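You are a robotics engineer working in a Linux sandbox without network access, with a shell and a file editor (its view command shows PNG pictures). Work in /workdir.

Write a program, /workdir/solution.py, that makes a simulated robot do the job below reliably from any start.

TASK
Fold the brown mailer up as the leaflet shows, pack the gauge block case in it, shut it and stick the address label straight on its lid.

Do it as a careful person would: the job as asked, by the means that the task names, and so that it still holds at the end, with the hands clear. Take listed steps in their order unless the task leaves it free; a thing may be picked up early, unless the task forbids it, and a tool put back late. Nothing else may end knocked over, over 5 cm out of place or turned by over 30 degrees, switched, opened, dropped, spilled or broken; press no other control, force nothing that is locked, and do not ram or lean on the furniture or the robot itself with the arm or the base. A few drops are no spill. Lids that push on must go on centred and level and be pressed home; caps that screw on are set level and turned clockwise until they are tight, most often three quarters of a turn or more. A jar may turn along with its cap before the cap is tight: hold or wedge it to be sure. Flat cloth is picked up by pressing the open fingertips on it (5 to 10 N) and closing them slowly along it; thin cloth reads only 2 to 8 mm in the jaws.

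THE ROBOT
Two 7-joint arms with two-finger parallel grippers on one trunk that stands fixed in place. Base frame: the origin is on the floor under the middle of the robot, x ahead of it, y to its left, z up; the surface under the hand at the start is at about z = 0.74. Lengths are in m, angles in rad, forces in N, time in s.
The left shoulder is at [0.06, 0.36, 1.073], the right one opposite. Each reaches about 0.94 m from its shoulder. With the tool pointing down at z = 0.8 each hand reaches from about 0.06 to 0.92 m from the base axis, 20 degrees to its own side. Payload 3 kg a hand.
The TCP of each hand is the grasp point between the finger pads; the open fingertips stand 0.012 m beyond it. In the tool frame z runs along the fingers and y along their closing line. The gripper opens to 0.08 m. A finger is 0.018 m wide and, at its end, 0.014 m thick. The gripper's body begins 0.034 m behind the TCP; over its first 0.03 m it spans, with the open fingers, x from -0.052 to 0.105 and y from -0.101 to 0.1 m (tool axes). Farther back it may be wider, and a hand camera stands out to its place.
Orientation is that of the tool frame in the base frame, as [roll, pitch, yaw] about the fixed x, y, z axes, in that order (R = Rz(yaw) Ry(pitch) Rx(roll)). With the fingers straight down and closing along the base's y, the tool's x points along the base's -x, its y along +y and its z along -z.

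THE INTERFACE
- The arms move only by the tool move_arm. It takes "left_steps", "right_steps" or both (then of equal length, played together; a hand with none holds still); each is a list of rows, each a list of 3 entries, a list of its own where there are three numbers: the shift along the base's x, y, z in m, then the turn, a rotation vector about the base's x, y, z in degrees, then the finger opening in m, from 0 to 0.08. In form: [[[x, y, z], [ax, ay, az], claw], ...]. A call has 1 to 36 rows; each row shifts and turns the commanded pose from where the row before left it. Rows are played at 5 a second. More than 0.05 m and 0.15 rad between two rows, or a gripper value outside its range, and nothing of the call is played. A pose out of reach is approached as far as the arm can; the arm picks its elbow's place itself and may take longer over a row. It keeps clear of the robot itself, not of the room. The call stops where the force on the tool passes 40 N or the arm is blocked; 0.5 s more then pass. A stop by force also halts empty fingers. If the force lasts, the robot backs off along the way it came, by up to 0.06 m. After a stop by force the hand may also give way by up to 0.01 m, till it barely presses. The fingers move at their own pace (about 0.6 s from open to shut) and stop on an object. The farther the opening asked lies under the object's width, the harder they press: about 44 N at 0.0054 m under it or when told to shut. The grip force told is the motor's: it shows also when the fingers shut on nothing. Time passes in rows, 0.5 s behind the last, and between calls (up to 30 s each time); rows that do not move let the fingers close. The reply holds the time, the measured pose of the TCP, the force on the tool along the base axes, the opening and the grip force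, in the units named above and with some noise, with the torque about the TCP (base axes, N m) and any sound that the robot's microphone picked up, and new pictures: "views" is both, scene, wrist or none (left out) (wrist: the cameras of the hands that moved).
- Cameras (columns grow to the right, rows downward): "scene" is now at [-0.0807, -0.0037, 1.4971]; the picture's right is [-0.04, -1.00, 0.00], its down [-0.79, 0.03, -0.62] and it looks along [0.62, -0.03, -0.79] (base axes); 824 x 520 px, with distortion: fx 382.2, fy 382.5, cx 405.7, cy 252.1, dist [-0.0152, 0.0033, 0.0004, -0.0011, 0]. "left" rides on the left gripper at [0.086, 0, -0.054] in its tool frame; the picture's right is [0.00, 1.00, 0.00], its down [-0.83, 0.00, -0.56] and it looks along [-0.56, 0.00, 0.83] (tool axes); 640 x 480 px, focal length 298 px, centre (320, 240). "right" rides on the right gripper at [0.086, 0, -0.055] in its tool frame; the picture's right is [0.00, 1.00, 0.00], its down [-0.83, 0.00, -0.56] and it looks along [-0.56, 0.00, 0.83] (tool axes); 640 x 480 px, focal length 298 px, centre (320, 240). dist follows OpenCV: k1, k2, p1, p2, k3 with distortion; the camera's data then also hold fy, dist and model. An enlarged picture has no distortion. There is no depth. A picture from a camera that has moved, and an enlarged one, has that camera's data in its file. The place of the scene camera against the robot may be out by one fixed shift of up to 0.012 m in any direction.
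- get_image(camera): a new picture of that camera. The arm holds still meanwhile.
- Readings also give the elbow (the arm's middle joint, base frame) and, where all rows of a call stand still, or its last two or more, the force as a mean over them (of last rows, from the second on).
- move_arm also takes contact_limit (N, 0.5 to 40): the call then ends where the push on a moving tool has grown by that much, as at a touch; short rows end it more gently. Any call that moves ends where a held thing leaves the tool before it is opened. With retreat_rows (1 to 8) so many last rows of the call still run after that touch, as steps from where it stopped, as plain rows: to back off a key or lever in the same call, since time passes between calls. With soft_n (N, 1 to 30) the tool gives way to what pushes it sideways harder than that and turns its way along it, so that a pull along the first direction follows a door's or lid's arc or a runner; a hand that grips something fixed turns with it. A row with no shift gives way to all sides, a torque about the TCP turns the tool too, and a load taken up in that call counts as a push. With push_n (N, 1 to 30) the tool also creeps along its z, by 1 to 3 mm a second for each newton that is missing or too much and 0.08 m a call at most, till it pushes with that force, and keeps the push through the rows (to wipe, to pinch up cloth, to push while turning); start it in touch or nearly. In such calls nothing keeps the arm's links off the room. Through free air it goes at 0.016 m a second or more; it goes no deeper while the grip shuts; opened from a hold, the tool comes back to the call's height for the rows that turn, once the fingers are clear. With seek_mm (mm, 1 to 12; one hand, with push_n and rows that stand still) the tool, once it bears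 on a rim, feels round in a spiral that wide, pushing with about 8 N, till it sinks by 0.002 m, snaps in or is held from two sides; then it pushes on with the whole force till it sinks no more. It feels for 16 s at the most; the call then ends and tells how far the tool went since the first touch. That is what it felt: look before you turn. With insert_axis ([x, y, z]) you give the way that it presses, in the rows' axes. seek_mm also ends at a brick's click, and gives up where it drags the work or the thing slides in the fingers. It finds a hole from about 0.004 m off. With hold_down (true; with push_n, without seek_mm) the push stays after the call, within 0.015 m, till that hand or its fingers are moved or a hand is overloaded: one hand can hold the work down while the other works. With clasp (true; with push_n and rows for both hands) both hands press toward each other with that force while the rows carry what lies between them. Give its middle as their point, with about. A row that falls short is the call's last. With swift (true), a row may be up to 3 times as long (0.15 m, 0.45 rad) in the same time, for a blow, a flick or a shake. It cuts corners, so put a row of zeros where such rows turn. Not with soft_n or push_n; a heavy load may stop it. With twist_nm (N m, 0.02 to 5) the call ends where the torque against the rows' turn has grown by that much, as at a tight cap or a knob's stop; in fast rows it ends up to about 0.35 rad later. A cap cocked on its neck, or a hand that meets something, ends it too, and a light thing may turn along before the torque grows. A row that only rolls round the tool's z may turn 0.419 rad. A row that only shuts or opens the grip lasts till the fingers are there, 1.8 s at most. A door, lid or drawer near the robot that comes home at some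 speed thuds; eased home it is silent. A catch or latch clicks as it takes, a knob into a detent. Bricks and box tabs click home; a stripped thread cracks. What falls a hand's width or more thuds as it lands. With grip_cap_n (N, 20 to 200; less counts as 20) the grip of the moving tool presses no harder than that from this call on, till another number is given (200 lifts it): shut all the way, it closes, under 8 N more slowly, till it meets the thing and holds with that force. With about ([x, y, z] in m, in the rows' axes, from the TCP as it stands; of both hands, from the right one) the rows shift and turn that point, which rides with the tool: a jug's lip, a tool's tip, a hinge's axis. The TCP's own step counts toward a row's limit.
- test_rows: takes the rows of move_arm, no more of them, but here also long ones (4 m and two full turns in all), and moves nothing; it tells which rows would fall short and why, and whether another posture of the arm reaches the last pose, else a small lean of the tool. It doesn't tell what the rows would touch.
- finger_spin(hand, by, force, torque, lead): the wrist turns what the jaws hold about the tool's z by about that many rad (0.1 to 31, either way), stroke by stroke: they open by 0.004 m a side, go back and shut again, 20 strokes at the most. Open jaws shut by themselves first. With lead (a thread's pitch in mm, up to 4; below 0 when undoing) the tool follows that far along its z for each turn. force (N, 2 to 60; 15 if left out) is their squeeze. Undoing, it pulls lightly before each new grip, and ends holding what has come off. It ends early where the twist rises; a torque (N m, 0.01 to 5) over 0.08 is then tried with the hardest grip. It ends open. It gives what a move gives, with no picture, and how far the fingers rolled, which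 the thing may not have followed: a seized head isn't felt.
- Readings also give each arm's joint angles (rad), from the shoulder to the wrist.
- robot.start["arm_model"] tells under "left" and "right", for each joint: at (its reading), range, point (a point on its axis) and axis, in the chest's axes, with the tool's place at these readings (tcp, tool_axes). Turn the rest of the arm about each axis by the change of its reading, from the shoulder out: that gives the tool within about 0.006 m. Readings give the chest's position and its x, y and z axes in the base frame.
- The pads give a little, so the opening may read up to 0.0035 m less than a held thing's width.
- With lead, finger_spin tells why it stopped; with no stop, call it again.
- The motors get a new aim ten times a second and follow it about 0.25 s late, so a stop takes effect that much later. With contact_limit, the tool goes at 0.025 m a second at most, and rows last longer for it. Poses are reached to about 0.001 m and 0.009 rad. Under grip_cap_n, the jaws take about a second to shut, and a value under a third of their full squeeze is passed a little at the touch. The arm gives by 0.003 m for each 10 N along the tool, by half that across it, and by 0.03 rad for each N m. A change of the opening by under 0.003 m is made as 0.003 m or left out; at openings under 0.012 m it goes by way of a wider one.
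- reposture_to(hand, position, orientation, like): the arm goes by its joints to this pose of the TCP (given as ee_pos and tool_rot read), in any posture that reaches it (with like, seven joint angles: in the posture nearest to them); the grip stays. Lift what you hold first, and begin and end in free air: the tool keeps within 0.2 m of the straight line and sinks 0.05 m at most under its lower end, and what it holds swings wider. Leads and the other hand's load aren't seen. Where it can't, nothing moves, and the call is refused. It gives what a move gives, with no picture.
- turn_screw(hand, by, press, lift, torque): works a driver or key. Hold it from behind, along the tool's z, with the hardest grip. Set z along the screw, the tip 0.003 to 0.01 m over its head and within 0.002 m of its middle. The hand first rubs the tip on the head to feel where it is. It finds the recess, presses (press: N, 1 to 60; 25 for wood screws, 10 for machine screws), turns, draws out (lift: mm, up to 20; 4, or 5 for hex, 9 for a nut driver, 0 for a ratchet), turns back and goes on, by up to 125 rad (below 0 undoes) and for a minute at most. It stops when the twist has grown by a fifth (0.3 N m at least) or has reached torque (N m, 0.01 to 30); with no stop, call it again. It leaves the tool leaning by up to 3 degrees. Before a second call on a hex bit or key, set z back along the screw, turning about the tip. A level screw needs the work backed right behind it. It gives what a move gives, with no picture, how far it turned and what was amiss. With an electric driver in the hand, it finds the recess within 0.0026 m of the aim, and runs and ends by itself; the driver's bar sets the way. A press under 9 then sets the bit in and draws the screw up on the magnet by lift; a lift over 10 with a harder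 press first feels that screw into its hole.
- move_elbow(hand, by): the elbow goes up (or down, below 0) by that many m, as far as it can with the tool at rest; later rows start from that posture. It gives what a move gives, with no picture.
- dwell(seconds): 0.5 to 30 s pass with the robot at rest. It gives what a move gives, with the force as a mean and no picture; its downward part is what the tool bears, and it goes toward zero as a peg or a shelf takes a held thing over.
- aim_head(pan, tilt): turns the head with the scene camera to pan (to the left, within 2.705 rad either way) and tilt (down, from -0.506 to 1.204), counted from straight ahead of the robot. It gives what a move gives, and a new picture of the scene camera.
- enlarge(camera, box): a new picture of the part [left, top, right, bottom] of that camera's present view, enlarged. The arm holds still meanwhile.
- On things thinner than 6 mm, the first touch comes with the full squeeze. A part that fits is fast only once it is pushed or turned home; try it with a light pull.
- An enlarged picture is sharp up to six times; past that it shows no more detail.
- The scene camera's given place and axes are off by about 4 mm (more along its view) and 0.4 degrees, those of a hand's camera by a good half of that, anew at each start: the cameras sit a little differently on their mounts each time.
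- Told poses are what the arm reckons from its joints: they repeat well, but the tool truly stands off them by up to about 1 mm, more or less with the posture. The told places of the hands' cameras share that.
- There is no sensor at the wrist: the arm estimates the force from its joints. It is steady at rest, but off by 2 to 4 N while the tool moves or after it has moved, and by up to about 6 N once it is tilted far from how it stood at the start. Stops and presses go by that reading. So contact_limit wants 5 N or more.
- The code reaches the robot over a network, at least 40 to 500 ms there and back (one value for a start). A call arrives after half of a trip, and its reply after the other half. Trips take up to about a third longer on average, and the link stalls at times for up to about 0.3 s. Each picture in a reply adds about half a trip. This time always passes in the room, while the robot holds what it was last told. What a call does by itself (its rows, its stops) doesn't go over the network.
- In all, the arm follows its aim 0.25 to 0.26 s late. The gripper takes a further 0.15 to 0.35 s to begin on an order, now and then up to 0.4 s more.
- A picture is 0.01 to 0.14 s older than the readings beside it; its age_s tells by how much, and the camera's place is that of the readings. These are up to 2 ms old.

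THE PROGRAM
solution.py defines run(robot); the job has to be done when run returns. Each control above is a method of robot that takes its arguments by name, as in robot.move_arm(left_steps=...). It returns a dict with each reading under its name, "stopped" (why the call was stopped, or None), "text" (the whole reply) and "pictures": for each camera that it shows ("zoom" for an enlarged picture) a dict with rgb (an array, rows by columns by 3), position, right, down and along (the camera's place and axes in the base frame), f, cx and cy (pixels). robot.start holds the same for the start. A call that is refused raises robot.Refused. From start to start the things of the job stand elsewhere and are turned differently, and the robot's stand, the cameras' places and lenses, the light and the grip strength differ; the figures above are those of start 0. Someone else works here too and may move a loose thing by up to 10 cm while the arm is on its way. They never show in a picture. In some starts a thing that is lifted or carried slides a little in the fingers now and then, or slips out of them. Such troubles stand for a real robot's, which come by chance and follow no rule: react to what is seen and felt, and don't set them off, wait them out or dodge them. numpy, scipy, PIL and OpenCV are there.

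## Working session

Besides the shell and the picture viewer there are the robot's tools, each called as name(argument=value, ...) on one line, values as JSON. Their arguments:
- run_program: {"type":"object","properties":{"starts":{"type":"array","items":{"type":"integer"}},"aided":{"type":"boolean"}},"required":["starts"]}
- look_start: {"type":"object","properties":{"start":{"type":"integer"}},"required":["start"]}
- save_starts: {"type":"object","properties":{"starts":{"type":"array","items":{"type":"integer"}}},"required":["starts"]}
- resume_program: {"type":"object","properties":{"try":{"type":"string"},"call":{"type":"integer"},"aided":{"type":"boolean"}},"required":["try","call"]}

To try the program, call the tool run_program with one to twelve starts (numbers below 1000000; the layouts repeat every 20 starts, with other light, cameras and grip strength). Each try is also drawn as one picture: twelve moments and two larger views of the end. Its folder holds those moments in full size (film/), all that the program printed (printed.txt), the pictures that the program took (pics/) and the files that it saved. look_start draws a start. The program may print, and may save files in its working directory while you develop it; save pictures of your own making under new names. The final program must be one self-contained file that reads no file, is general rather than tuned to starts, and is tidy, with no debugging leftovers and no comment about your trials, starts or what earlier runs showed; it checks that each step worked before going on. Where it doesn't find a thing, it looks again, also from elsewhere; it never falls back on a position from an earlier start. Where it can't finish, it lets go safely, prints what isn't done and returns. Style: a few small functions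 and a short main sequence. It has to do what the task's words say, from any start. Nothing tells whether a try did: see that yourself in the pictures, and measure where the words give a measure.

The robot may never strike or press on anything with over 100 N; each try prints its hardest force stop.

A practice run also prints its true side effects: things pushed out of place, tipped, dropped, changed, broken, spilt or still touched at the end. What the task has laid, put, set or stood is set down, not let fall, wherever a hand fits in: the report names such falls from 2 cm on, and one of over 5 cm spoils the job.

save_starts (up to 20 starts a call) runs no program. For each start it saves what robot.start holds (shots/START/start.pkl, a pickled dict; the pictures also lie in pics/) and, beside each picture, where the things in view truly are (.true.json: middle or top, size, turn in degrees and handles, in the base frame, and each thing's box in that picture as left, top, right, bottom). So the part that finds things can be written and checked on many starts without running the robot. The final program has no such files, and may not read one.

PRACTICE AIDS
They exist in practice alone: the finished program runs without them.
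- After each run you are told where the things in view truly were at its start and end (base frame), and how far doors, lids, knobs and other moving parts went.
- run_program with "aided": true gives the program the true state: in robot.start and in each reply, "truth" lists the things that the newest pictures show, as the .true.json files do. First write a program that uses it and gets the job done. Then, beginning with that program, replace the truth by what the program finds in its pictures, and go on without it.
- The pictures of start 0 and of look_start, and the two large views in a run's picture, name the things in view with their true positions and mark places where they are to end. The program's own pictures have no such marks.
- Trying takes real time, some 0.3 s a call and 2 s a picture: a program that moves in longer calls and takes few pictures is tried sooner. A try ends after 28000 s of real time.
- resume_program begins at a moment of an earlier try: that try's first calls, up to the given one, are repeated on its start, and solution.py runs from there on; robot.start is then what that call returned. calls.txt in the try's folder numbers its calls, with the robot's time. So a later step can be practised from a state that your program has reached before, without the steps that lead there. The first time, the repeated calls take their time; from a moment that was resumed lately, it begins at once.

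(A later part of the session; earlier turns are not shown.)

```bash
cd /workdir; ls; ls src dev; wc -l src/*.py
```

```text
__pycache__
dev
pics
runs
shots
solution.py
src
start0
dev:
arm.py
bad.sh
blank.png
blank_raw.png
e1.py
e10.py
e2.py
e3.py
e4.py
e5.py
e6.py
e7.py
e8.py
e9.py
ed.py
ev1.py
f1.out
f1.py
f2.out
f2.py
f3.py
fake.out
fake.py
geo.py
hand.py
layouts.py
list.py
list2.py
lk.py
log.sh
m.png
m0.png
m1.png
map.py
mk.sh
mont.py
old_lib.py
old_steps.py
overlay.py
packopt.py
packopt2.py
rect.py
show.py
src_079
state.py
tmp.py
v1.py
v2.py
v3.py
v4.py
v5.py
v6.py
v7.py
v8.py
v9.py
vv.py
why.py

src:
00_head.py
10_model.py
20_arms.py
30_eyes.py
32_fit.py
35_room.py
40_fold.py
45_job.py
50_steps.py
55_place.py
60_pack.py
70_main.py
  121 src/00_head.py
  106 src/10_model.py
  205 src/20_arms.py
  126 src/30_eyes.py
   91 src/32_fit.py
   70 src/35_room.py
  121 src/40_fold.py
  179 src/45_job.py
  191 src/50_steps.py
  141 src/55_place.py
  172 src/60_pack.py
   68 src/70_main.py
 1591 total
```

```bash
cd /workdir; cat src/00_head.py src/10_model.py src/20_arms.py
```

```text
"""Folds the brown mailer, packs the gauge block case in it, shuts it and labels it.

Lengths are in mm, heights count from the table top and angles are in degrees. Hand paths are
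given in the frame of the thing worked on. The mailer's frame sits in the middle of its floor,
with x to its right (side +1) and y toward its lid.
"""
import re
from collections import namedtuple
from contextlib import suppress
from functools import partial
from itertools import product

import cv2
import numpy as np
from scipy import ndimage
from scipy.optimize import least_squares
from scipy.spatial.transform import Rotation

TABLE_TOP = np.array([0, 0, 0.74])
LEFT, RIGHT = -1, 1
HANDS = {LEFT: "left", RIGHT: "right"}
UP = np.array([0.0, 0.0, 1.0])
FINGERTIP, FINGER_WIDTH, FINGER_THICKNESS = 12, 18, 13.8
HOVER = 260
ON_CARD = 0


class Trouble(Exception):
    """A step did not go as planned."""


class OutOfReach(Trouble):
    """An arm cannot take a pose."""


# ---------------------------------------------------------------- geometry

def to_mm(position):
    return (np.array(position) - TABLE_TOP) * 1000


def turn(axis, angle):
    return Rotation.from_euler(axis, angle, degrees=True)


def heading(angle):
    return np.array([np.cos(np.radians(angle)), np.sin(np.radians(angle)), 0 * angle])


def sweep(start, stop, step):
    """Values from start to stop, both included, at most step apart."""
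    return np.linspace(start, stop, int(np.ceil(abs(stop - start) / step)) + 1)


def grid(*axes):
    return np.stack(np.meshgrid(*axes, indexing="ij"), -1).reshape(-1, len(axes)).astype(float)


class Pose(namedtuple("Pose", "p R opening", defaults=(None,))):
    """A hand's TCP, orientation and opening (None leaves the opening as it is)."""

    def moved(self, x=0, y=0, z=0):
        return self._replace(p=self.p + [x, y, z])

    def backed(self, distance):
        return self._replace(p=self.p - self.R.apply([0, 0, distance]))

    def raised(self, height):
        return self.moved(z=max(0, height - self.p[2]))

    def opened(self, opening):
        return self._replace(opening=opening)


def between(start, end, step, swing):
    """Poses after start up to end, at most step mm and swing rad apart."""
    spin = (end.R * start.R.inv()).as_rotvec()
    count = max(np.linalg.norm(end.p - start.p) / step, np.linalg.norm(spin) / swing)
    return [Pose(start.p + share * (end.p - start.p), Rotation.from_rotvec(share * spin) * start.R, end.opening)
            for share in sweep(0, 1, 1 / max(count - 1e-3, 1))[1:]]


class Frame:
    """Where a thing stands on the table; its place is (x, y, yaw)."""

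    def __init__(self, x=0.0, y=0.0, yaw=0.0):
        self.place, self.origin, self.yaw, self.R = np.array([x, y, yaw], float), np.array([x, y, 0.0]), yaw, turn("z", yaw)

    def point(self, p):
        return np.asarray(p, float) @ self.R.as_matrix().T + self.origin

    def local(self, p):
        return (np.asarray(p, float) - self.origin) @ self.R.as_matrix()

    def pose(self, pose):
        return Pose(self.point(pose.p), self.R * pose.R, pose.opening)


def tool(camera, toward=0, lean=0):
    """Fingers down, the hand's camera out along one heading, the hand leaning toward another."""
    return Rotation.from_rotvec(np.radians(lean) * heading(toward + 90)) * turn("z", camera) * turn("x", 180)


def mirror(side, angle):
    """A heading given for the right side, as it is on this side."""
    return angle if side == RIGHT else 180 - angle


def tip_at(point, R, opening=0, offset=(0, 0)):
    """The pose with the fingertips' middle, or a spot offset from it in tool axes, at this point."""
    return Pose(np.array(point, float) - R.apply([*offset, FINGERTIP]), R, opening)


def against(point, normal, R, opening=0, finger=0, depth=0):
    """The pose in which the fingertips (or finger -1 or 1 alone) lie against a surface at this point."""
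    m = R.inv().apply(normal)
    half = FINGER_THICKNESS / 2 if finger else FINGER_THICKNESS + opening / 2
    gap = FINGER_WIDTH / 2 * abs(m[0]) + half * abs(m[1]) + max(0, depth * m[2])
    return tip_at(point + gap * normal, R, opening, (0, finger * (opening + FINGER_THICKNESS) / 2))


# ---------------------------------------------------------------- shapes

CARD = 2.8
Panel = namedtuple("Panel", "parent hinge axis outline")


def both_sides(half):
    return half + [(-x, y) for x, y in half[::-1]]


def both_ends(half):
    return half + [(x, -y) for x, y in half[::-1]]


def mailer_panels():
    """The blank's panels, each hinged on an earlier one; a fold of 0 is flat, 90 is square.

    The floor's own angle tells how far the mailer has rocked back onto its lid.
    """
    panels = {
        "floor": Panel(None, (0, 52.5), (-1, 0), both_sides([(87, -52.5), (87, 52.5)])),
        "front": Panel("floor", (0, -52.5), (-1, 0), both_sides([(12, -101.6), (86, -101.6), (86, -52.5)])),
        "back": Panel("floor", (0, 52.5), (1, 0), both_sides([(86, 52.5), (86, 102.4)])),
        "lid": Panel("back", (0, 101.3), (1, 0), both_sides([(78, 101.3), (78, 204.7)])),
        "tuck": Panel("lid", (0, 203.3), (1, 0), both_sides(
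            [(73, 203.3), (73, 226), (70.2, 236.6), (62.4, 244.6), (51.5, 247.4)])),
    }
    ear = [(85, 55.6), (130, 55.6), (134.3, 59.6), (134.3, 84), (109, 98.8), (85, 100.2)]
    for side, name in HANDS.items():
        for part, parent, hinge, outline in (
                ("back ear", "back", 85, ear),
                ("front ear", "front", 85, [(x, -y) for x, y in ear]),
                ("wall", "floor", 88, both_ends([(88, 54.3), (138.7, 54.3)])),
                ("rim", f"{name} wall", 137.3, both_ends([(137.3, 50.5), (144, 50.5)])),
                ("liner", f"{name} rim", 144, both_ends([(144, 50.3), (192.4, 47.2)])),
                ("wing", "lid", 77, [(77, 104.7), (84, 106), (91, 110), (98, 116), (105, 124.5), (111.5, 135),
                                     (118, 148), (118, 183.8), (77, 197.8)])):
            panels[f"{name} {part}"] = Panel(parent, (side * hinge, 0), (0, -side), [(side * x, y) for x, y in outline])
    return panels


PANELS = mailer_panels()


def slab(outline, bottom, top):
    """Corners of a flat piece: [corner, face, xyz]."""
    return np.array([[(x, y, bottom), (x, y, top)] for x, y in outline], float)


def block(length, width, bottom, top):
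    return slab(both_sides([(length / 2, -width / 2), (length / 2, width / 2)]), bottom, top)


def panel_poses(folds):
    """Each panel's turn and shift out of the flat blank, with the creases folded by these angles."""
    bends = Rotation.from_rotvec([np.radians(folds.get(name, 0)) * np.array([*panel.axis, 0]) for name, panel in PANELS.items()])
    poses = {}
    for (name, panel), bend in zip(PANELS.items(), bends.as_matrix()):
        hinge = np.array([*panel.hinge, CARD / 2])
        matrix, shift = poses.get(panel.parent, (np.eye(3), np.zeros(3)))
        poses[name] = matrix @ bend, matrix @ (hinge - bend @ hinge) + shift
    return poses


def mailer_shape(folds):
    return {name: slab(PANELS[name].outline, 0, CARD) @ matrix.T + shift for name, (matrix, shift) in panel_poses(folds).items()}


def blank_map():
    """For each square mm of the flat blank (counted from -256), its panel's number from 1 on."""
    chart = np.zeros((512, 512), np.uint8)
    for number, panel in enumerate(PANELS.values(), 1):
        cv2.fillPoly(chart, [np.int32(np.round(panel.outline))[:, ::-1] + 256], number)
    return chart


def blank_edges():
    """Spots 5 mm apart along the blank's cut edges and rims, and the index of the panel of each."""
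    spots = []
    for index, (name, panel) in enumerate(PANELS.items()):
        corners = np.array(panel.outline)
        hinges = [other for other in PANELS.values() if other.parent == name or other is panel]
        for start, end in zip(corners, np.roll(corners, -1, 0)):
            for spot in np.linspace(start, end, int(np.linalg.norm(end - start) / 5) + 1, endpoint=False):
                if min(abs((spot - other.hinge) @ other.axis[::-1]) for other in hinges) > 2:
                    spots.append((*spot, CARD / 2, index))
    return np.array(spots)[:, :3], np.int32(spots)[:, 3]


BLANK_MAP, (EDGE_SPOTS, EDGE_PANELS) = blank_map(), blank_edges()
CASE = block(135, 52, 0, 24)
FEEDER_TOP = 75
FEEDER = block(120, 118, 0, FEEDER_TOP) + [0, 43, 0]
LABEL = block(60, 80, FEEDER_TOP, FEEDER_TOP + 0.3)


def hand_hulls(opening):
    """Convex parts of a gripper with its camera and wrist, in the tool frame."""
    reach = opening / 2
    fingers = [np.r_[grid([-9, 9], [s * reach, s * (reach + 14)], [12]),
                     grid([-10, 10], [s * (reach + 10), s * (reach + 26)], [-34])] for s in HANDS]
    body = np.r_[grid([-15, 15], [-92, 92], [-34]), grid([-24, 24], [-101, 101], [-48, -100])]
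    camera = np.array([(x, y, z) for x, z in ((76, -62), (94, -49), (112, -73), (94, -86), (30, -100)) for y in (-20, 20)])
    return fingers + [body, camera, grid([-52, 30], [-18, 18], [-45, -90]), grid([-45, 45], [-45, 45], [-105, -260])]


# ---------------------------------------------------------------- moving

class Link:
    """The robot, its latest readings and its two hands."""

    def __init__(self, robot):
        self.robot, self.state, self.clicks = robot, robot.start, 0
        self.mover = None
        self.hands = {side: Hand(self, side) for side in HANDS}

    def call(self, control, **arguments):
        try:
            self.state = {**self.state, **getattr(self.robot, control)(**arguments)}
        except self.robot.Refused as refusal:
            raise OutOfReach(f"{control} was refused: {refusal}") from None
        self.clicks += sum(line.count("click") for line in self.state["text"].splitlines() if "heard" in line)
        return self.state

    def wait(self, seconds):
        self.call("dwell", seconds=seconds)

    def play(self, paths, step=40, yielding=False, **options):
        """Moves the hands together through their poses, by at most step mm a row.

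        With yielding, card that gives way between the fingers does not end the move.
        """
        plans = {hand: hand.plan(poses, step) for hand, poses in paths.items()}
        done, length, self.mover = 0, max(map(len, plans.values())), next(iter(plans))
        while done < length:
            rows = {f"{hand.name}_steps": [hand.row(plan[min(k, len(plan) - 1)]) for k in range(done, length)[:36]]
                    for hand, plan in plans.items()}
            try:
                reply = self.call("move_arm", **rows, **options)
                for line in reply["text"].splitlines():
                    if "out of reach" in line:
                        raise OutOfReach(line)
                if reply["stopped"]:
                    raise Trouble(reply["stopped"])
                done += 36
            except Trouble as trouble:
                plans = {hand: plans.get(hand, [hand.aim]) for hand in self.hands.values()}
                self.wait(0.5)
                for hand in plans:
                    hand.aim = hand.measured().opened(hand.aim.opening)
                if not (yielding and "left the tool" in str(trouble)):
                    raise
                done += max(int(re.search(r"row (\d+)", str(trouble))[1]) - 1, 1)


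class Hand:
    """One arm. Its poses are given in the frame that it was last prepared for."""

    def __init__(self, link, side):
        self.link, self.side, self.name = link, side, HANDS[side]
        self.model = link.robot.start["arm_model"][self.name]
        self.frame, self.aim = Frame(), self.measured()

    def reading(self, name):
        return np.array(self.link.state[f"{self.name}_{name}"])

    def measured(self):
        return Pose(to_mm(self.reading("ee_pos")), Rotation.from_euler("xyz", self.reading("tool_rot")),
                    1000 * float(self.reading("gripper_width")))

    def force(self):
        return self.frame.R.inv().apply(self.reading("contact_force"))

    @property
    def here(self):
        return Pose(self.frame.local(self.aim.p), self.frame.R.inv() * self.aim.R)

    def plan(self, poses, step):
        """The way through these poses in the base frame, one pose a row."""
        plan = [self.aim]
        for pose in poses:
            opening = min(plan[-1].opening if pose.opening is None else pose.opening, 80)
            plan += between(plan[-1], self.frame.pose(pose.opened(opening)), step, 0.12)
        return plan[1:]

    def row(self, pose):
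        last, self.aim = self.aim, pose
        return [((pose.p - last.p) / 1000).tolist(), (pose.R * last.R.inv()).as_rotvec(degrees=True).tolist(),
                float(pose.opening) / 1000]

    def go(self, *poses, step=40, **options):
        self.link.play({self: poses}, step, **options)

    def jaws(self, opening, rows=2, **options):
        self.go(*[self.here.opened(opening)] * rows, **options)

    def chain(self, angles):
        """For each set of joint angles: TCP and elbow (m, base frame), tool axes and Jacobian."""
        matrix, shift = np.tile(np.eye(3), (len(angles), 1, 1)), np.tile(self.link.state["chest position"], (len(angles), 1))
        joints, axes = [], []
        for angle, point, axis in zip((angles - self.model["at"]).T, self.model["point"], self.model["axis"]):
            joints.append(matrix @ point + shift)
            axes.append(matrix @ axis)
            cross, angle = np.cross(np.eye(3), axis), angle[:, None, None]
            matrix = matrix @ (np.eye(3) + np.sin(angle) * cross + (1 - np.cos(angle)) * (cross @ cross))
            shift = joints[-1] - matrix @ point
        tcp, joints, axes = matrix @ self.model["tcp"] + shift, np.stack(joints, 1), np.stack(axes, 1)
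        jacobian = np.concatenate([np.cross(axes, tcp[:, None] - joints), axes], 2).transpose(0, 2, 1)
        return tcp, joints[:, 3], matrix @ np.transpose(self.model["tool_axes"]), jacobian

    def steer(self, angles, turns, origins, pose, damping=1e-5):
        """One step toward the pose in each frame, as the arm would take it, and how easy it is there (1 is ample)."""
        tcp, elbow, axes, jacobian = self.chain(angles)
        shift, wanted = (turns @ pose.p + origins) / 1000 + TABLE_TOP - tcp, turns @ pose.R.as_matrix()
        miss = np.c_[shift, np.cross(axes, wanted, axis=1).sum(2) / 2]
        inverse = np.linalg.inv(jacobian @ jacobian.transpose(0, 2, 1) + damping * np.eye(6))
        change = (jacobian.transpose(0, 2, 1) @ (inverse @ miss[..., None]))[..., 0]
        low, high = np.transpose(self.model["range"])
        ease = np.min([np.minimum(angles - low, high - angles).min(1) / 0.3, np.trace(inverse, axis1=1, axis2=2) ** -0.5 / 0.06,
                       (-self.side * elbow[:, 1] - 0.2) / 0.15, (elbow[:, 2] - 1.0) / 0.1, (2.95 - angles[:, 3]) / 0.3,
                       2 - np.linalg.norm(shift, axis=1) / 0.01 - np.linalg.norm(wanted - axes, axis=(1, 2)) / 0.08], axis=0)
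        return angles + change / np.maximum(1, np.abs(change).max(1, keepdims=True) / 0.3), ease

    def postures(self, places, path, fineness=2):
        """For the path at each place: the joint angles from which it is followed most easily, and that ease."""
        seeds = np.array([[-0.2 - 1.2 * out, 0.3 + 1.2 * out, 0.4 + 1.2 * out, 2.4, wrist, 1, spin]
                          for out in sweep(0, 1, 0.125) for spin in (-2.8, -1.5, 0, 1.4)
                          for wrist in (-1.5 * out, -2.6, 2.5)[:3 if len(places) == 1 else 1]])
        spots, angles = np.repeat(places, len(seeds), 0), np.tile(seeds, (len(places), 1))
        frames = Rotation.from_rotvec(np.outer(np.radians(spots[:, 2]), UP)).as_matrix(), spots * [1, 1, 0]
        for damping in [1e-3] * 15 + [1e-5] * 5:
            angles, ease = self.steer(angles, *frames, path[0], damping)
        first = angles
        for start, end in zip(path, path[1:]):
            for pose in between(start, end, 50 / fineness, 0.2 / fineness):
                angles, now = self.steer(self.steer(angles, *frames, pose)[0], *frames, pose)
                ease = np.minimum(ease, now)
        merit = np.minimum(ease, 1.2) - 0.01 * np.abs(first - self.reading("joint angles")).sum(1)
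        best = merit.reshape(len(places), -1).argmax(1) + len(seeds) * np.arange(len(places))
        return first[best], ease[best]

    def prepare(self, frame, path, out=0):
        """Brings the hand high over the path's start (and out to its side), ready to follow the path."""
        self.rise()
        self.frame = frame
        hover = path[0].raised(HOVER).moved(x=self.side * out)
        angles, _ = self.postures([frame.place], [hover, path[0].raised(HOVER), *path])
        self.jaws(path[0].opening, 1)
        goal = frame.pose(hover)
        self.link.call("reposture_to", hand=self.name, position=(goal.p / 1000 + TABLE_TOP).tolist(),
                       orientation=goal.R.as_euler("xyz").tolist(), like=angles[0].tolist())
        self.aim = self.measured().opened(path[0].opening)

    def park(self, x=400, y=None):
        """Goes up and out to the hand's own side, the camera looking back inward."""
        outward = -90 * self.side
        self.prepare(Frame(), [Pose(np.array([x, -420 * self.side if y is None else y, 300]), tool(outward, outward, 20), 80)])

    def rise(self):
        """Goes straight up; at the limits of its reach the hand gives way toward an easier place."""
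        easy = self.frame.local([480, -300 * self.side, HOVER])
        for share in (0, 0.15, 0.4):
            if self.aim.p[2] < HOVER - 5:
                with suppress(OutOfReach):
                    top = self.here.raised(HOVER)
                    self.go(top.moved(*share * (easy - top.p)), step=30)

    def descend(self, pose):
        self.go(pose.raised(self.here.p[2]), pose)

    def reach(self, pose):
        """Comes down and then in along the fingers."""
        self.descend(pose.backed(60))
        self.go(pose, step=15)

    def press(self, pose, force, drag=(0, 0)):
        """Holds down what the fingertips just touch in this pose, pulling it sideways with drag (N)."""
        self.descend(pose.moved(z=4))
        self.go(pose.moved(z=2), step=1)
        free = self.force()
        self.go(pose.moved(z=-3), step=1)
        for _ in range(4):
            excess = self.force() - free - [-drag[0], -drag[1], force]
            if abs(excess[2]) < 2:
                return
            self.go(self.here.moved(*np.clip(0.28 * excess, -4, 4)), step=1)
        if excess[2] < -force / 2:
            raise Trouble("there is nothing under the fingers")

    def feel_table(self, pose):
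        """By how much the table lies above the fingertips in this pose; -2 beyond its edge."""
        self.descend(pose.moved(z=5))
        self.go(pose.moved(z=3), step=1)
        free = self.force()
        self.go(pose.moved(z=-3), step=0.7)
        return self.measured().p[2] - pose.p[2] if (self.force() - free)[2] > 3 else -2

    def pinch(self, pose, sink):
        """Takes an upright piece of card and leans on it a little."""
        self.reach(pose)
        self.jaws(ON_CARD)
        if not 0.5 < self.measured().opening < 8:
            raise Trouble("the card is not between the fingers")
        self.go(self.here.moved(z=-sink), step=1)

    def let_go(self, sink):
        self.go(self.here.moved(z=sink))
        self.jaws(30)
        self.go(self.here.backed(60), step=15)
```

```bash
cd /workdir; cat src/30_eyes.py src/32_fit.py src/35_room.py
```

```text
# ---------------------------------------------------------------- seeing

def sample(image, pixels, outside=0.0):
    """The image's values at these places, interpolated."""
    flat = (pixels.reshape(-1, 2) - 0.5).astype(np.float32)
    rows = np.resize(flat, (-(-len(flat) // 1000), 1000, 2))
    values = cv2.remap(image, rows, None, cv2.INTER_LINEAR, borderValue=outside)
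    return values.reshape(-1)[:len(flat)].reshape(pixels.shape[:-1])


def ramp(value, low, high):
    return np.clip((value - low) / (high - low), 0, 1)


class View:
    """A picture, the camera that took it and what its colours look like."""

    def __init__(self, camera, picture, errors):
        self.camera, self.picture, self.errors = camera, picture, errors
        self.eye = to_mm(picture["position"])
        self.axes = np.array([picture["right"], picture["down"], picture["along"]])
        colour = np.log(cv2.GaussianBlur(picture["rgb"].astype(np.float32), (0, 0), 0.8) + 8)
        grey = (np.ptp(colour, axis=2) < 0.25) & (colour[..., 1] > np.percentile(colour[..., 1], 30))
        red, green, blue = np.moveaxis(colour - np.median(colour[grey], axis=0), 2, 0)
        self.light, self.warm = green, red - blue
        self.card = ramp(self.warm, 0.2, 0.35) * ramp(red - green, 0.5, 0.4)
        self.maroon = ramp(red - green, 0.35, 0.5) * ramp(green - blue, -0.05, 0.05)
        self.yellow = ramp(green - blue, 0.1, 0.2) * ramp(green, -0.3, -0.1)
        self.dark, self.white = ramp(green, -0.5, -0.8), ramp(green, -0.4, -0.1) * ramp(self.warm, 0.25, 0.15)
        self.pale = blue - 0.5 * red
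        slope = np.hypot(*np.gradient(green))
        self.edges = cv2.GaussianBlur(ramp(slope, 0.02, 0.08), (0, 0), 1.2)
        self.hidden = np.zeros(green.shape, np.float32)

    def project(self, points, error=None):
        """Pixels of these points; error is the camera's shift and turn on its mount."""
        error = self.errors[self.camera] if error is None else error
        axes = Rotation.from_rotvec(np.radians(error[3:])).as_matrix() @ self.axes
        rays = (points - self.eye) @ axes.T - error[:3]
        flat = rays[..., :2] / np.maximum(rays[..., 2:], 5)
        k1, k2 = self.picture.get("dist", (0, 0))[:2]
        radius = np.minimum((flat ** 2).sum(-1, keepdims=True), 4)
        return flat * (1 + k1 * radius + k2 * radius ** 2) * self.picture["f"] + [self.picture["cx"], self.picture["cy"]]

    def cover(self, outlines):
        """Mask of the convex hulls of these sets of pixels."""
        mask = np.zeros(self.hidden.shape, np.float32)
        for pixels in outlines:
            corners = np.round((np.clip(pixels.reshape(-1, 2), -1e5, 1e5) - 0.5) * 8).astype(np.int32)
            cv2.fillConvexPoly(mask, cv2.convexHull(corners), 1.0, shift=3)
        return mask

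    def contour(self, slabs):
        """Places on the silhouette of projected slabs: corner, next corner, face, pixel, outward normal."""
        corners = np.concatenate(slabs)
        starts = np.cumsum([0] + [len(s) for s in slabs])
        follower = np.concatenate([np.roll(np.arange(a, b), -1) for a, b in zip(starts, starts[1:])])
        edges = np.stack([corners[follower] - corners] * 2, 2)
        counts = np.minimum(np.linalg.norm(edges[:, 0, 0], axis=1) / 5, 40).astype(int)
        index = np.repeat(np.arange(len(corners)), counts)
        share = np.concatenate([(np.arange(n) + 1) / (n + 1) for n in counts])
        pixels = corners[index][:, :, None] + share[:, None, None, None] * edges[index]
        normals = edges[index][..., ::-1] * [[1, -1], [-1, 1]]
        normals /= np.linalg.norm(normals, axis=-1, keepdims=True) + 1e-9
        outermost = ((pixels - pixels[:, ::-1]) * normals).sum(-1) >= 0
        bare = sample(self.cover(slabs), pixels + 2.5 * normals, 1.0) < 0.2
        at, face, side = np.nonzero(outermost & bare & (sample(self.hidden, pixels, 1.0) == 0))
        return index[at], follower[index[at]], face, pixels[at, face, side], normals[at, face, side]

    def edge_offsets(self, pixels, normals, reach, contrast):
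        """How far out along each normal the contrast rises most; nan where there is no edge."""
        steps = np.arange(-reach - 1, reach + 1.1, 0.5)
        profile = sample(contrast, pixels[:, None] + steps[:, None] * normals[:, None], np.nan)
        rise = np.nan_to_num(profile[:, 4:] - profile[:, :-4])
        steps = steps[2:-2]
        best = np.argmax((rise * np.exp(-0.7 * (steps / reach) ** 2))[:, 1:-1], axis=1) + 1
        before, peak, after = (rise[np.arange(len(best)), best + k] for k in (-1, 0, 1))
        between = np.clip(0.25 * (after - before) / np.maximum(2 * peak - before - after, 1e-6), -0.5, 0.5)
        return np.where(peak > 0.06, steps[best] + between, np.nan)


def match(views, predict, guess, spread, reaches=(8, 4, 2.5), contrast=lambda view: view.pale):
    """Adjusts guess until the silhouettes predict(guess), one per view, lie on the edges seen.

    Returns the result and the share of the silhouette that then lies on an edge.
    """
    values = guess = np.array(guess, float)
    for reach in reaches:
        seen = []
        for view, slabs in zip(views, predict(values)):
            first, second, face, pixels, normals = view.contour(slabs)
            offsets = view.edge_offsets(pixels, normals, reach, contrast(view))
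            seen.append((first, second, face, pixels + offsets[:, None] * normals))

        def distances(values):
            parts = []
            for slabs, (first, second, face, pixels) in zip(predict(values), seen):
                corners = np.concatenate(slabs)
                edge, away = corners[second, face] - corners[first, face], pixels - corners[first, face]
                parts.append((edge[:, 0] * away[:, 1] - edge[:, 1] * away[:, 0]) / np.linalg.norm(edge, axis=1))
            return np.concatenate(parts)

        def misfit(step):
            off = np.nan_to_num(distances(guess + step * spread)) / (reach / 4)
            return np.r_[0.5 * np.sign(off) * np.sqrt(np.log1p(off ** 2)), step]

        values = guess + least_squares(misfit, (values - guess) / spread, method="lm", diff_step=1e-4,
                                       xtol=1e-4, ftol=1e-4).x * spread
    close = np.abs(distances(values)) < 1.5
    return values, close.sum() / (len(close) + 10)


def search(views, marks, places, yaws):
    """The place and yaw at which the marks, (colour, points of the thing), best meet their colours."""
    best = (-1, None)
    for yaw in yaws:
        score = 0
        for colour, points in marks:
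            spots = turn("z", yaw).apply(points) + np.c_[places, np.zeros(len(places))][:, None]
            for view in views:
                score += sample(getattr(view, colour), view.project(spots)).mean(1) / len(marks) / len(views)
        if score.max() > best[0]:
            best = score.max(), np.r_[places[score.argmax()], yaw]
    return best[1], best[0]


ROLLED = {"front ear": 89, "back ear": 89, "rim": 85, "liner": 95}


def placed(views, slabs, place):
    slabs = list(map(Frame(*place).point, slabs))
    return [np.split(view.project(np.concatenate(slabs)), np.cumsum([len(s) for s in slabs])[:-1]) for view in views]


def agreement(views, place, folds):
    """How well a mailer at this place, with these folds, accounts for the card and the cut edges seen (mm)."""
    frame = Frame(*place)
    matrices, shifts = map(np.array, zip(*panel_poses(folds).values()))
    matrices, shifts = frame.R.as_matrix() @ matrices, frame.point(shifts)
    spots = (matrices[EDGE_PANELS] @ EDGE_SPOTS[..., None])[..., 0] + shifts[EDGE_PANELS]
    total = 0
    for view, outlines in zip(views, placed(views, mailer_shape(folds).values(), place)):
        eyes, flat = (view.eye - shifts)[:, None] @ matrices, (spots - shifts[:, None]) @ matrices
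        share = (flat[..., 2] - CARD / 2) / (flat[..., 2] - eyes[..., 2])
        cells = np.int32((flat + share[..., None] * (eyes - flat))[..., :2].clip(-255, 255) + 256.5)
        screened = (BLANK_MAP[cells[..., 0], cells[..., 1]] == np.arange(len(PANELS))[:, None] + 1) & (share > 0.008)
        pixels = view.project(spots[~screened.any(0)])
        edges = ((sample(view.edges, pixels) - 0.3) * (1 - sample(view.hidden, pixels, 1.0))).sum()
        area = np.vdot(view.cover(outlines), (2 * view.card - 1) * (1 - view.hidden))
        total += 5 * edges + area * (np.linalg.norm(view.eye - frame.origin) / view.picture["f"]) ** 2 / 8
    return total


def climb(score, values, steps, rounds=4):
    """Pattern search for the best score, with steps that halve from round to round."""
    values, steps = np.array(values, float), np.diag(np.array(steps, float))
    best = score(values)
    for _ in range(rounds):
        for step in [*steps] * 2:
            for way in (step, -step):
                while (better := score(values + way)) > best:
                    values, best = values + way, better
        steps /= 2
    return values, best


def card_marks(folds):
    spots = [(0.6 * s[:, 1] + 0.4 * s[:, 1].mean(0))[::max(1, len(s) // 4)] for s in mailer_shape(folds).values()]
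    return [("card", np.concatenate(spots))]


def fit_place(views, place, folds):
    """The mailer's place, sought round this one."""
    found, _ = search(views, card_marks(folds), place[:2] + grid(*[sweep(-130, 130, 10)] * 2), place[2] + sweep(-42, 42, 6))
    return max((climb(lambda p: agreement(views, p, folds), start, [8, 8, 4], 3) for start in (place, found)), key=lambda fit: fit[1])


def outline_match(view, slabs):
    """By how much there is more card just inside the outline of these slabs than just outside (1 at best)."""
    cover = view.cover(map(view.project, slabs))
    inner, outer = (cv2.morphologyEx(cover, how, np.ones((41, 41))) for how in (cv2.MORPH_ERODE, cv2.MORPH_DILATE))
    return np.subtract(*[np.average(view.card, weights=band * (1 - view.hidden) + 1e-9) for band in (cover - inner, outer - cover)])


def fit_mailer(views, place, folds, expected):
    """The mailer's place and folds after a step that should have brought about the expected folds.

    Also gives the share of its silhouette that lies on edges seen.
    """
    fits = []
    for share in (1, 0.6, 0) if expected else (1,):
        trial = {**folds, **{name: folds[name] + share * (angle - folds[name]) for name, angle in expected.items()}}
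        spot, score = fit_place(views, place, trial)
        for name in expected:
            angles = sweep(-30 if "ear" in name else 0, 24 if name == "floor" else 120, 6)
            score, trial[name] = max((agreement(views, spot, {**trial, name: a}) - abs(a - trial[name]) / 2, a) for a in angles)
        fits.append((score, spot, trial))
    _, place, folds = max(fits, key=lambda fit: fit[0])
    locked = {f"{side} {part}": angle for side in HANDS.values() if folds[f"{side} wall"] > 75 for part, angle in ROLLED.items()}
    folds = {**folds, **locked}
    names = [name for name in folds if name not in locked and (name in (*expected, "front", "back") or folds[name] > 15)]
    if 5 < folds["back"] < 40 and "floor" not in names:
        names.append("floor")
    guess = np.r_[place, [folds[name] for name in names]]

    def unpack(values):
        return values[:3], {**folds, **dict(zip(names, values[3:]))}

    def predict(values):
        place, folds = unpack(values)
        return placed(views, mailer_shape(folds).values(), place)

    values, _ = climb(lambda v: agreement(views, *unpack(v)) - 2 * np.abs(v - guess)[3:].sum(), guess, [2, 2, 1] + [4] * len(names), 3)
    values, share = match(views, predict, values, [3, 3, 1.5] + [1] * len(names), (5, 3))
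    return *unpack(values), share


class Room:
    """The table's front edge and how high things stand on it."""

    CELL, CORNER, SIZE = 5, np.array([0, -750]), (200, 280)

    def __init__(self, scene, known):
        """The heights leave out the known slabs."""
        self.edge, self.slant = self.front_edge(scene)
        things = (scene.light < -0.85) | (scene.card + scene.maroon > 0.6)
        things &= cv2.dilate(scene.cover(map(scene.project, known)), np.ones((9, 9))) == 0
        things = cv2.morphologyEx(np.float32(things), cv2.MORPH_OPEN, np.ones((2, 2)))
        things = cv2.morphologyEx(things, cv2.MORPH_CLOSE, np.ones((int(scene.picture["f"] / 9),) * 2))
        cells = grid(*map(np.arange, self.SIZE)) * self.CELL + self.CORNER
        standing, heights = self.behind_edge(cells) > 25, np.zeros(len(cells))
        for z in range(0, 260, 10):
            standing &= sample(things, scene.project(np.c_[cells, np.full(len(cells), z)])) > 0.5
            heights += 10 * standing
        self.heights = heights.reshape(self.SIZE)

    @staticmethod
    def front_edge(scene):
        """The farthest straight line at which the light steps up: its x at y = 0, and its change with y."""
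        xs, ys, slants = np.arange(150.0, 520, 2), sweep(-500, 200, 8), sweep(-0.15, 0.15, 0.01)
        spots = grid(xs, slants, ys)
        light = sample(scene.light, scene.project(np.c_[spots[:, 0] + spots[:, 1] * spots[:, 2], spots[:, 2], 0 * spots[:, 0]]))
        light = light.reshape(len(xs), len(slants), len(ys))
        rise = np.percentile(light[4:] - light[:-4], 40, axis=2)
        lines = np.flatnonzero(rise.max(1) > 0.06)
        if not len(lines):
            raise Trouble("the table's edge is not to be seen")
        rise[:max(lines[-1] - 5, 0)] = 0
        row, column = np.unravel_index(rise.argmax(), rise.shape)
        return xs[row + 2], slants[column]

    def behind_edge(self, points):
        return points[..., 0] - self.edge - self.slant * points[..., 1]

    def clearance(self, slabs):
        """A function telling how far points, placed by rows of (x, y, yaw), stay from the things and these slabs."""
        heights = np.float32(self.heights)
        for points in slabs:
            points = points.reshape(-1, 3)
            corners = np.int32(np.round((points[:, 1::-1] - self.CORNER[::-1]) / self.CELL))
            heights = np.maximum(heights, cv2.fillConvexPoly(0 * heights, cv2.convexHull(corners), points[:, 2].max()))
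        levels = np.array([cv2.distanceTransform(np.uint8(heights <= z), cv2.DIST_L2, 3).clip(0, 20) -
                           cv2.distanceTransform(np.uint8(heights > z), cv2.DIST_L2, 3) for z in range(0, 280, 10)])

        def measure(points, places):
            places = np.array(places, float)[..., None, :]
            spots = (points[:, 0] + 1j * points[:, 1]) * np.exp(1j * np.radians(places[..., 2]))
            row, column = (np.int32(np.round((part + places[..., k] - self.CORNER[k]) / self.CELL)).clip(0, self.SIZE[k] - 1)
                           for k, part in enumerate((spots.real, spots.imag)))
            return self.CELL * levels[np.int32((points[:, 2] - 5) // 10).clip(0, len(levels) - 1), row, column].min(-1)

        return measure


def underside(parts):
    """A thinned-out cloud of the lowest points of these convex parts."""
    parts = [part.reshape(-1, 3) for part in parts]
    points = np.concatenate([(share * part[:, None] + (1 - share) * part).reshape(-1, 3)
                             for part in parts for share in (0, 0.17, 0.33, 0.5)])
    points = points[np.argsort(points[:, 2])]
    return points[np.unique(np.round(points[:, :2] / 9), axis=0, return_index=True)[1]]


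def hand_parts(poses):
    return [pose.R.apply(hull) + pose.p for pose in poses for hull in hand_hulls(pose.opening or 0)]
```

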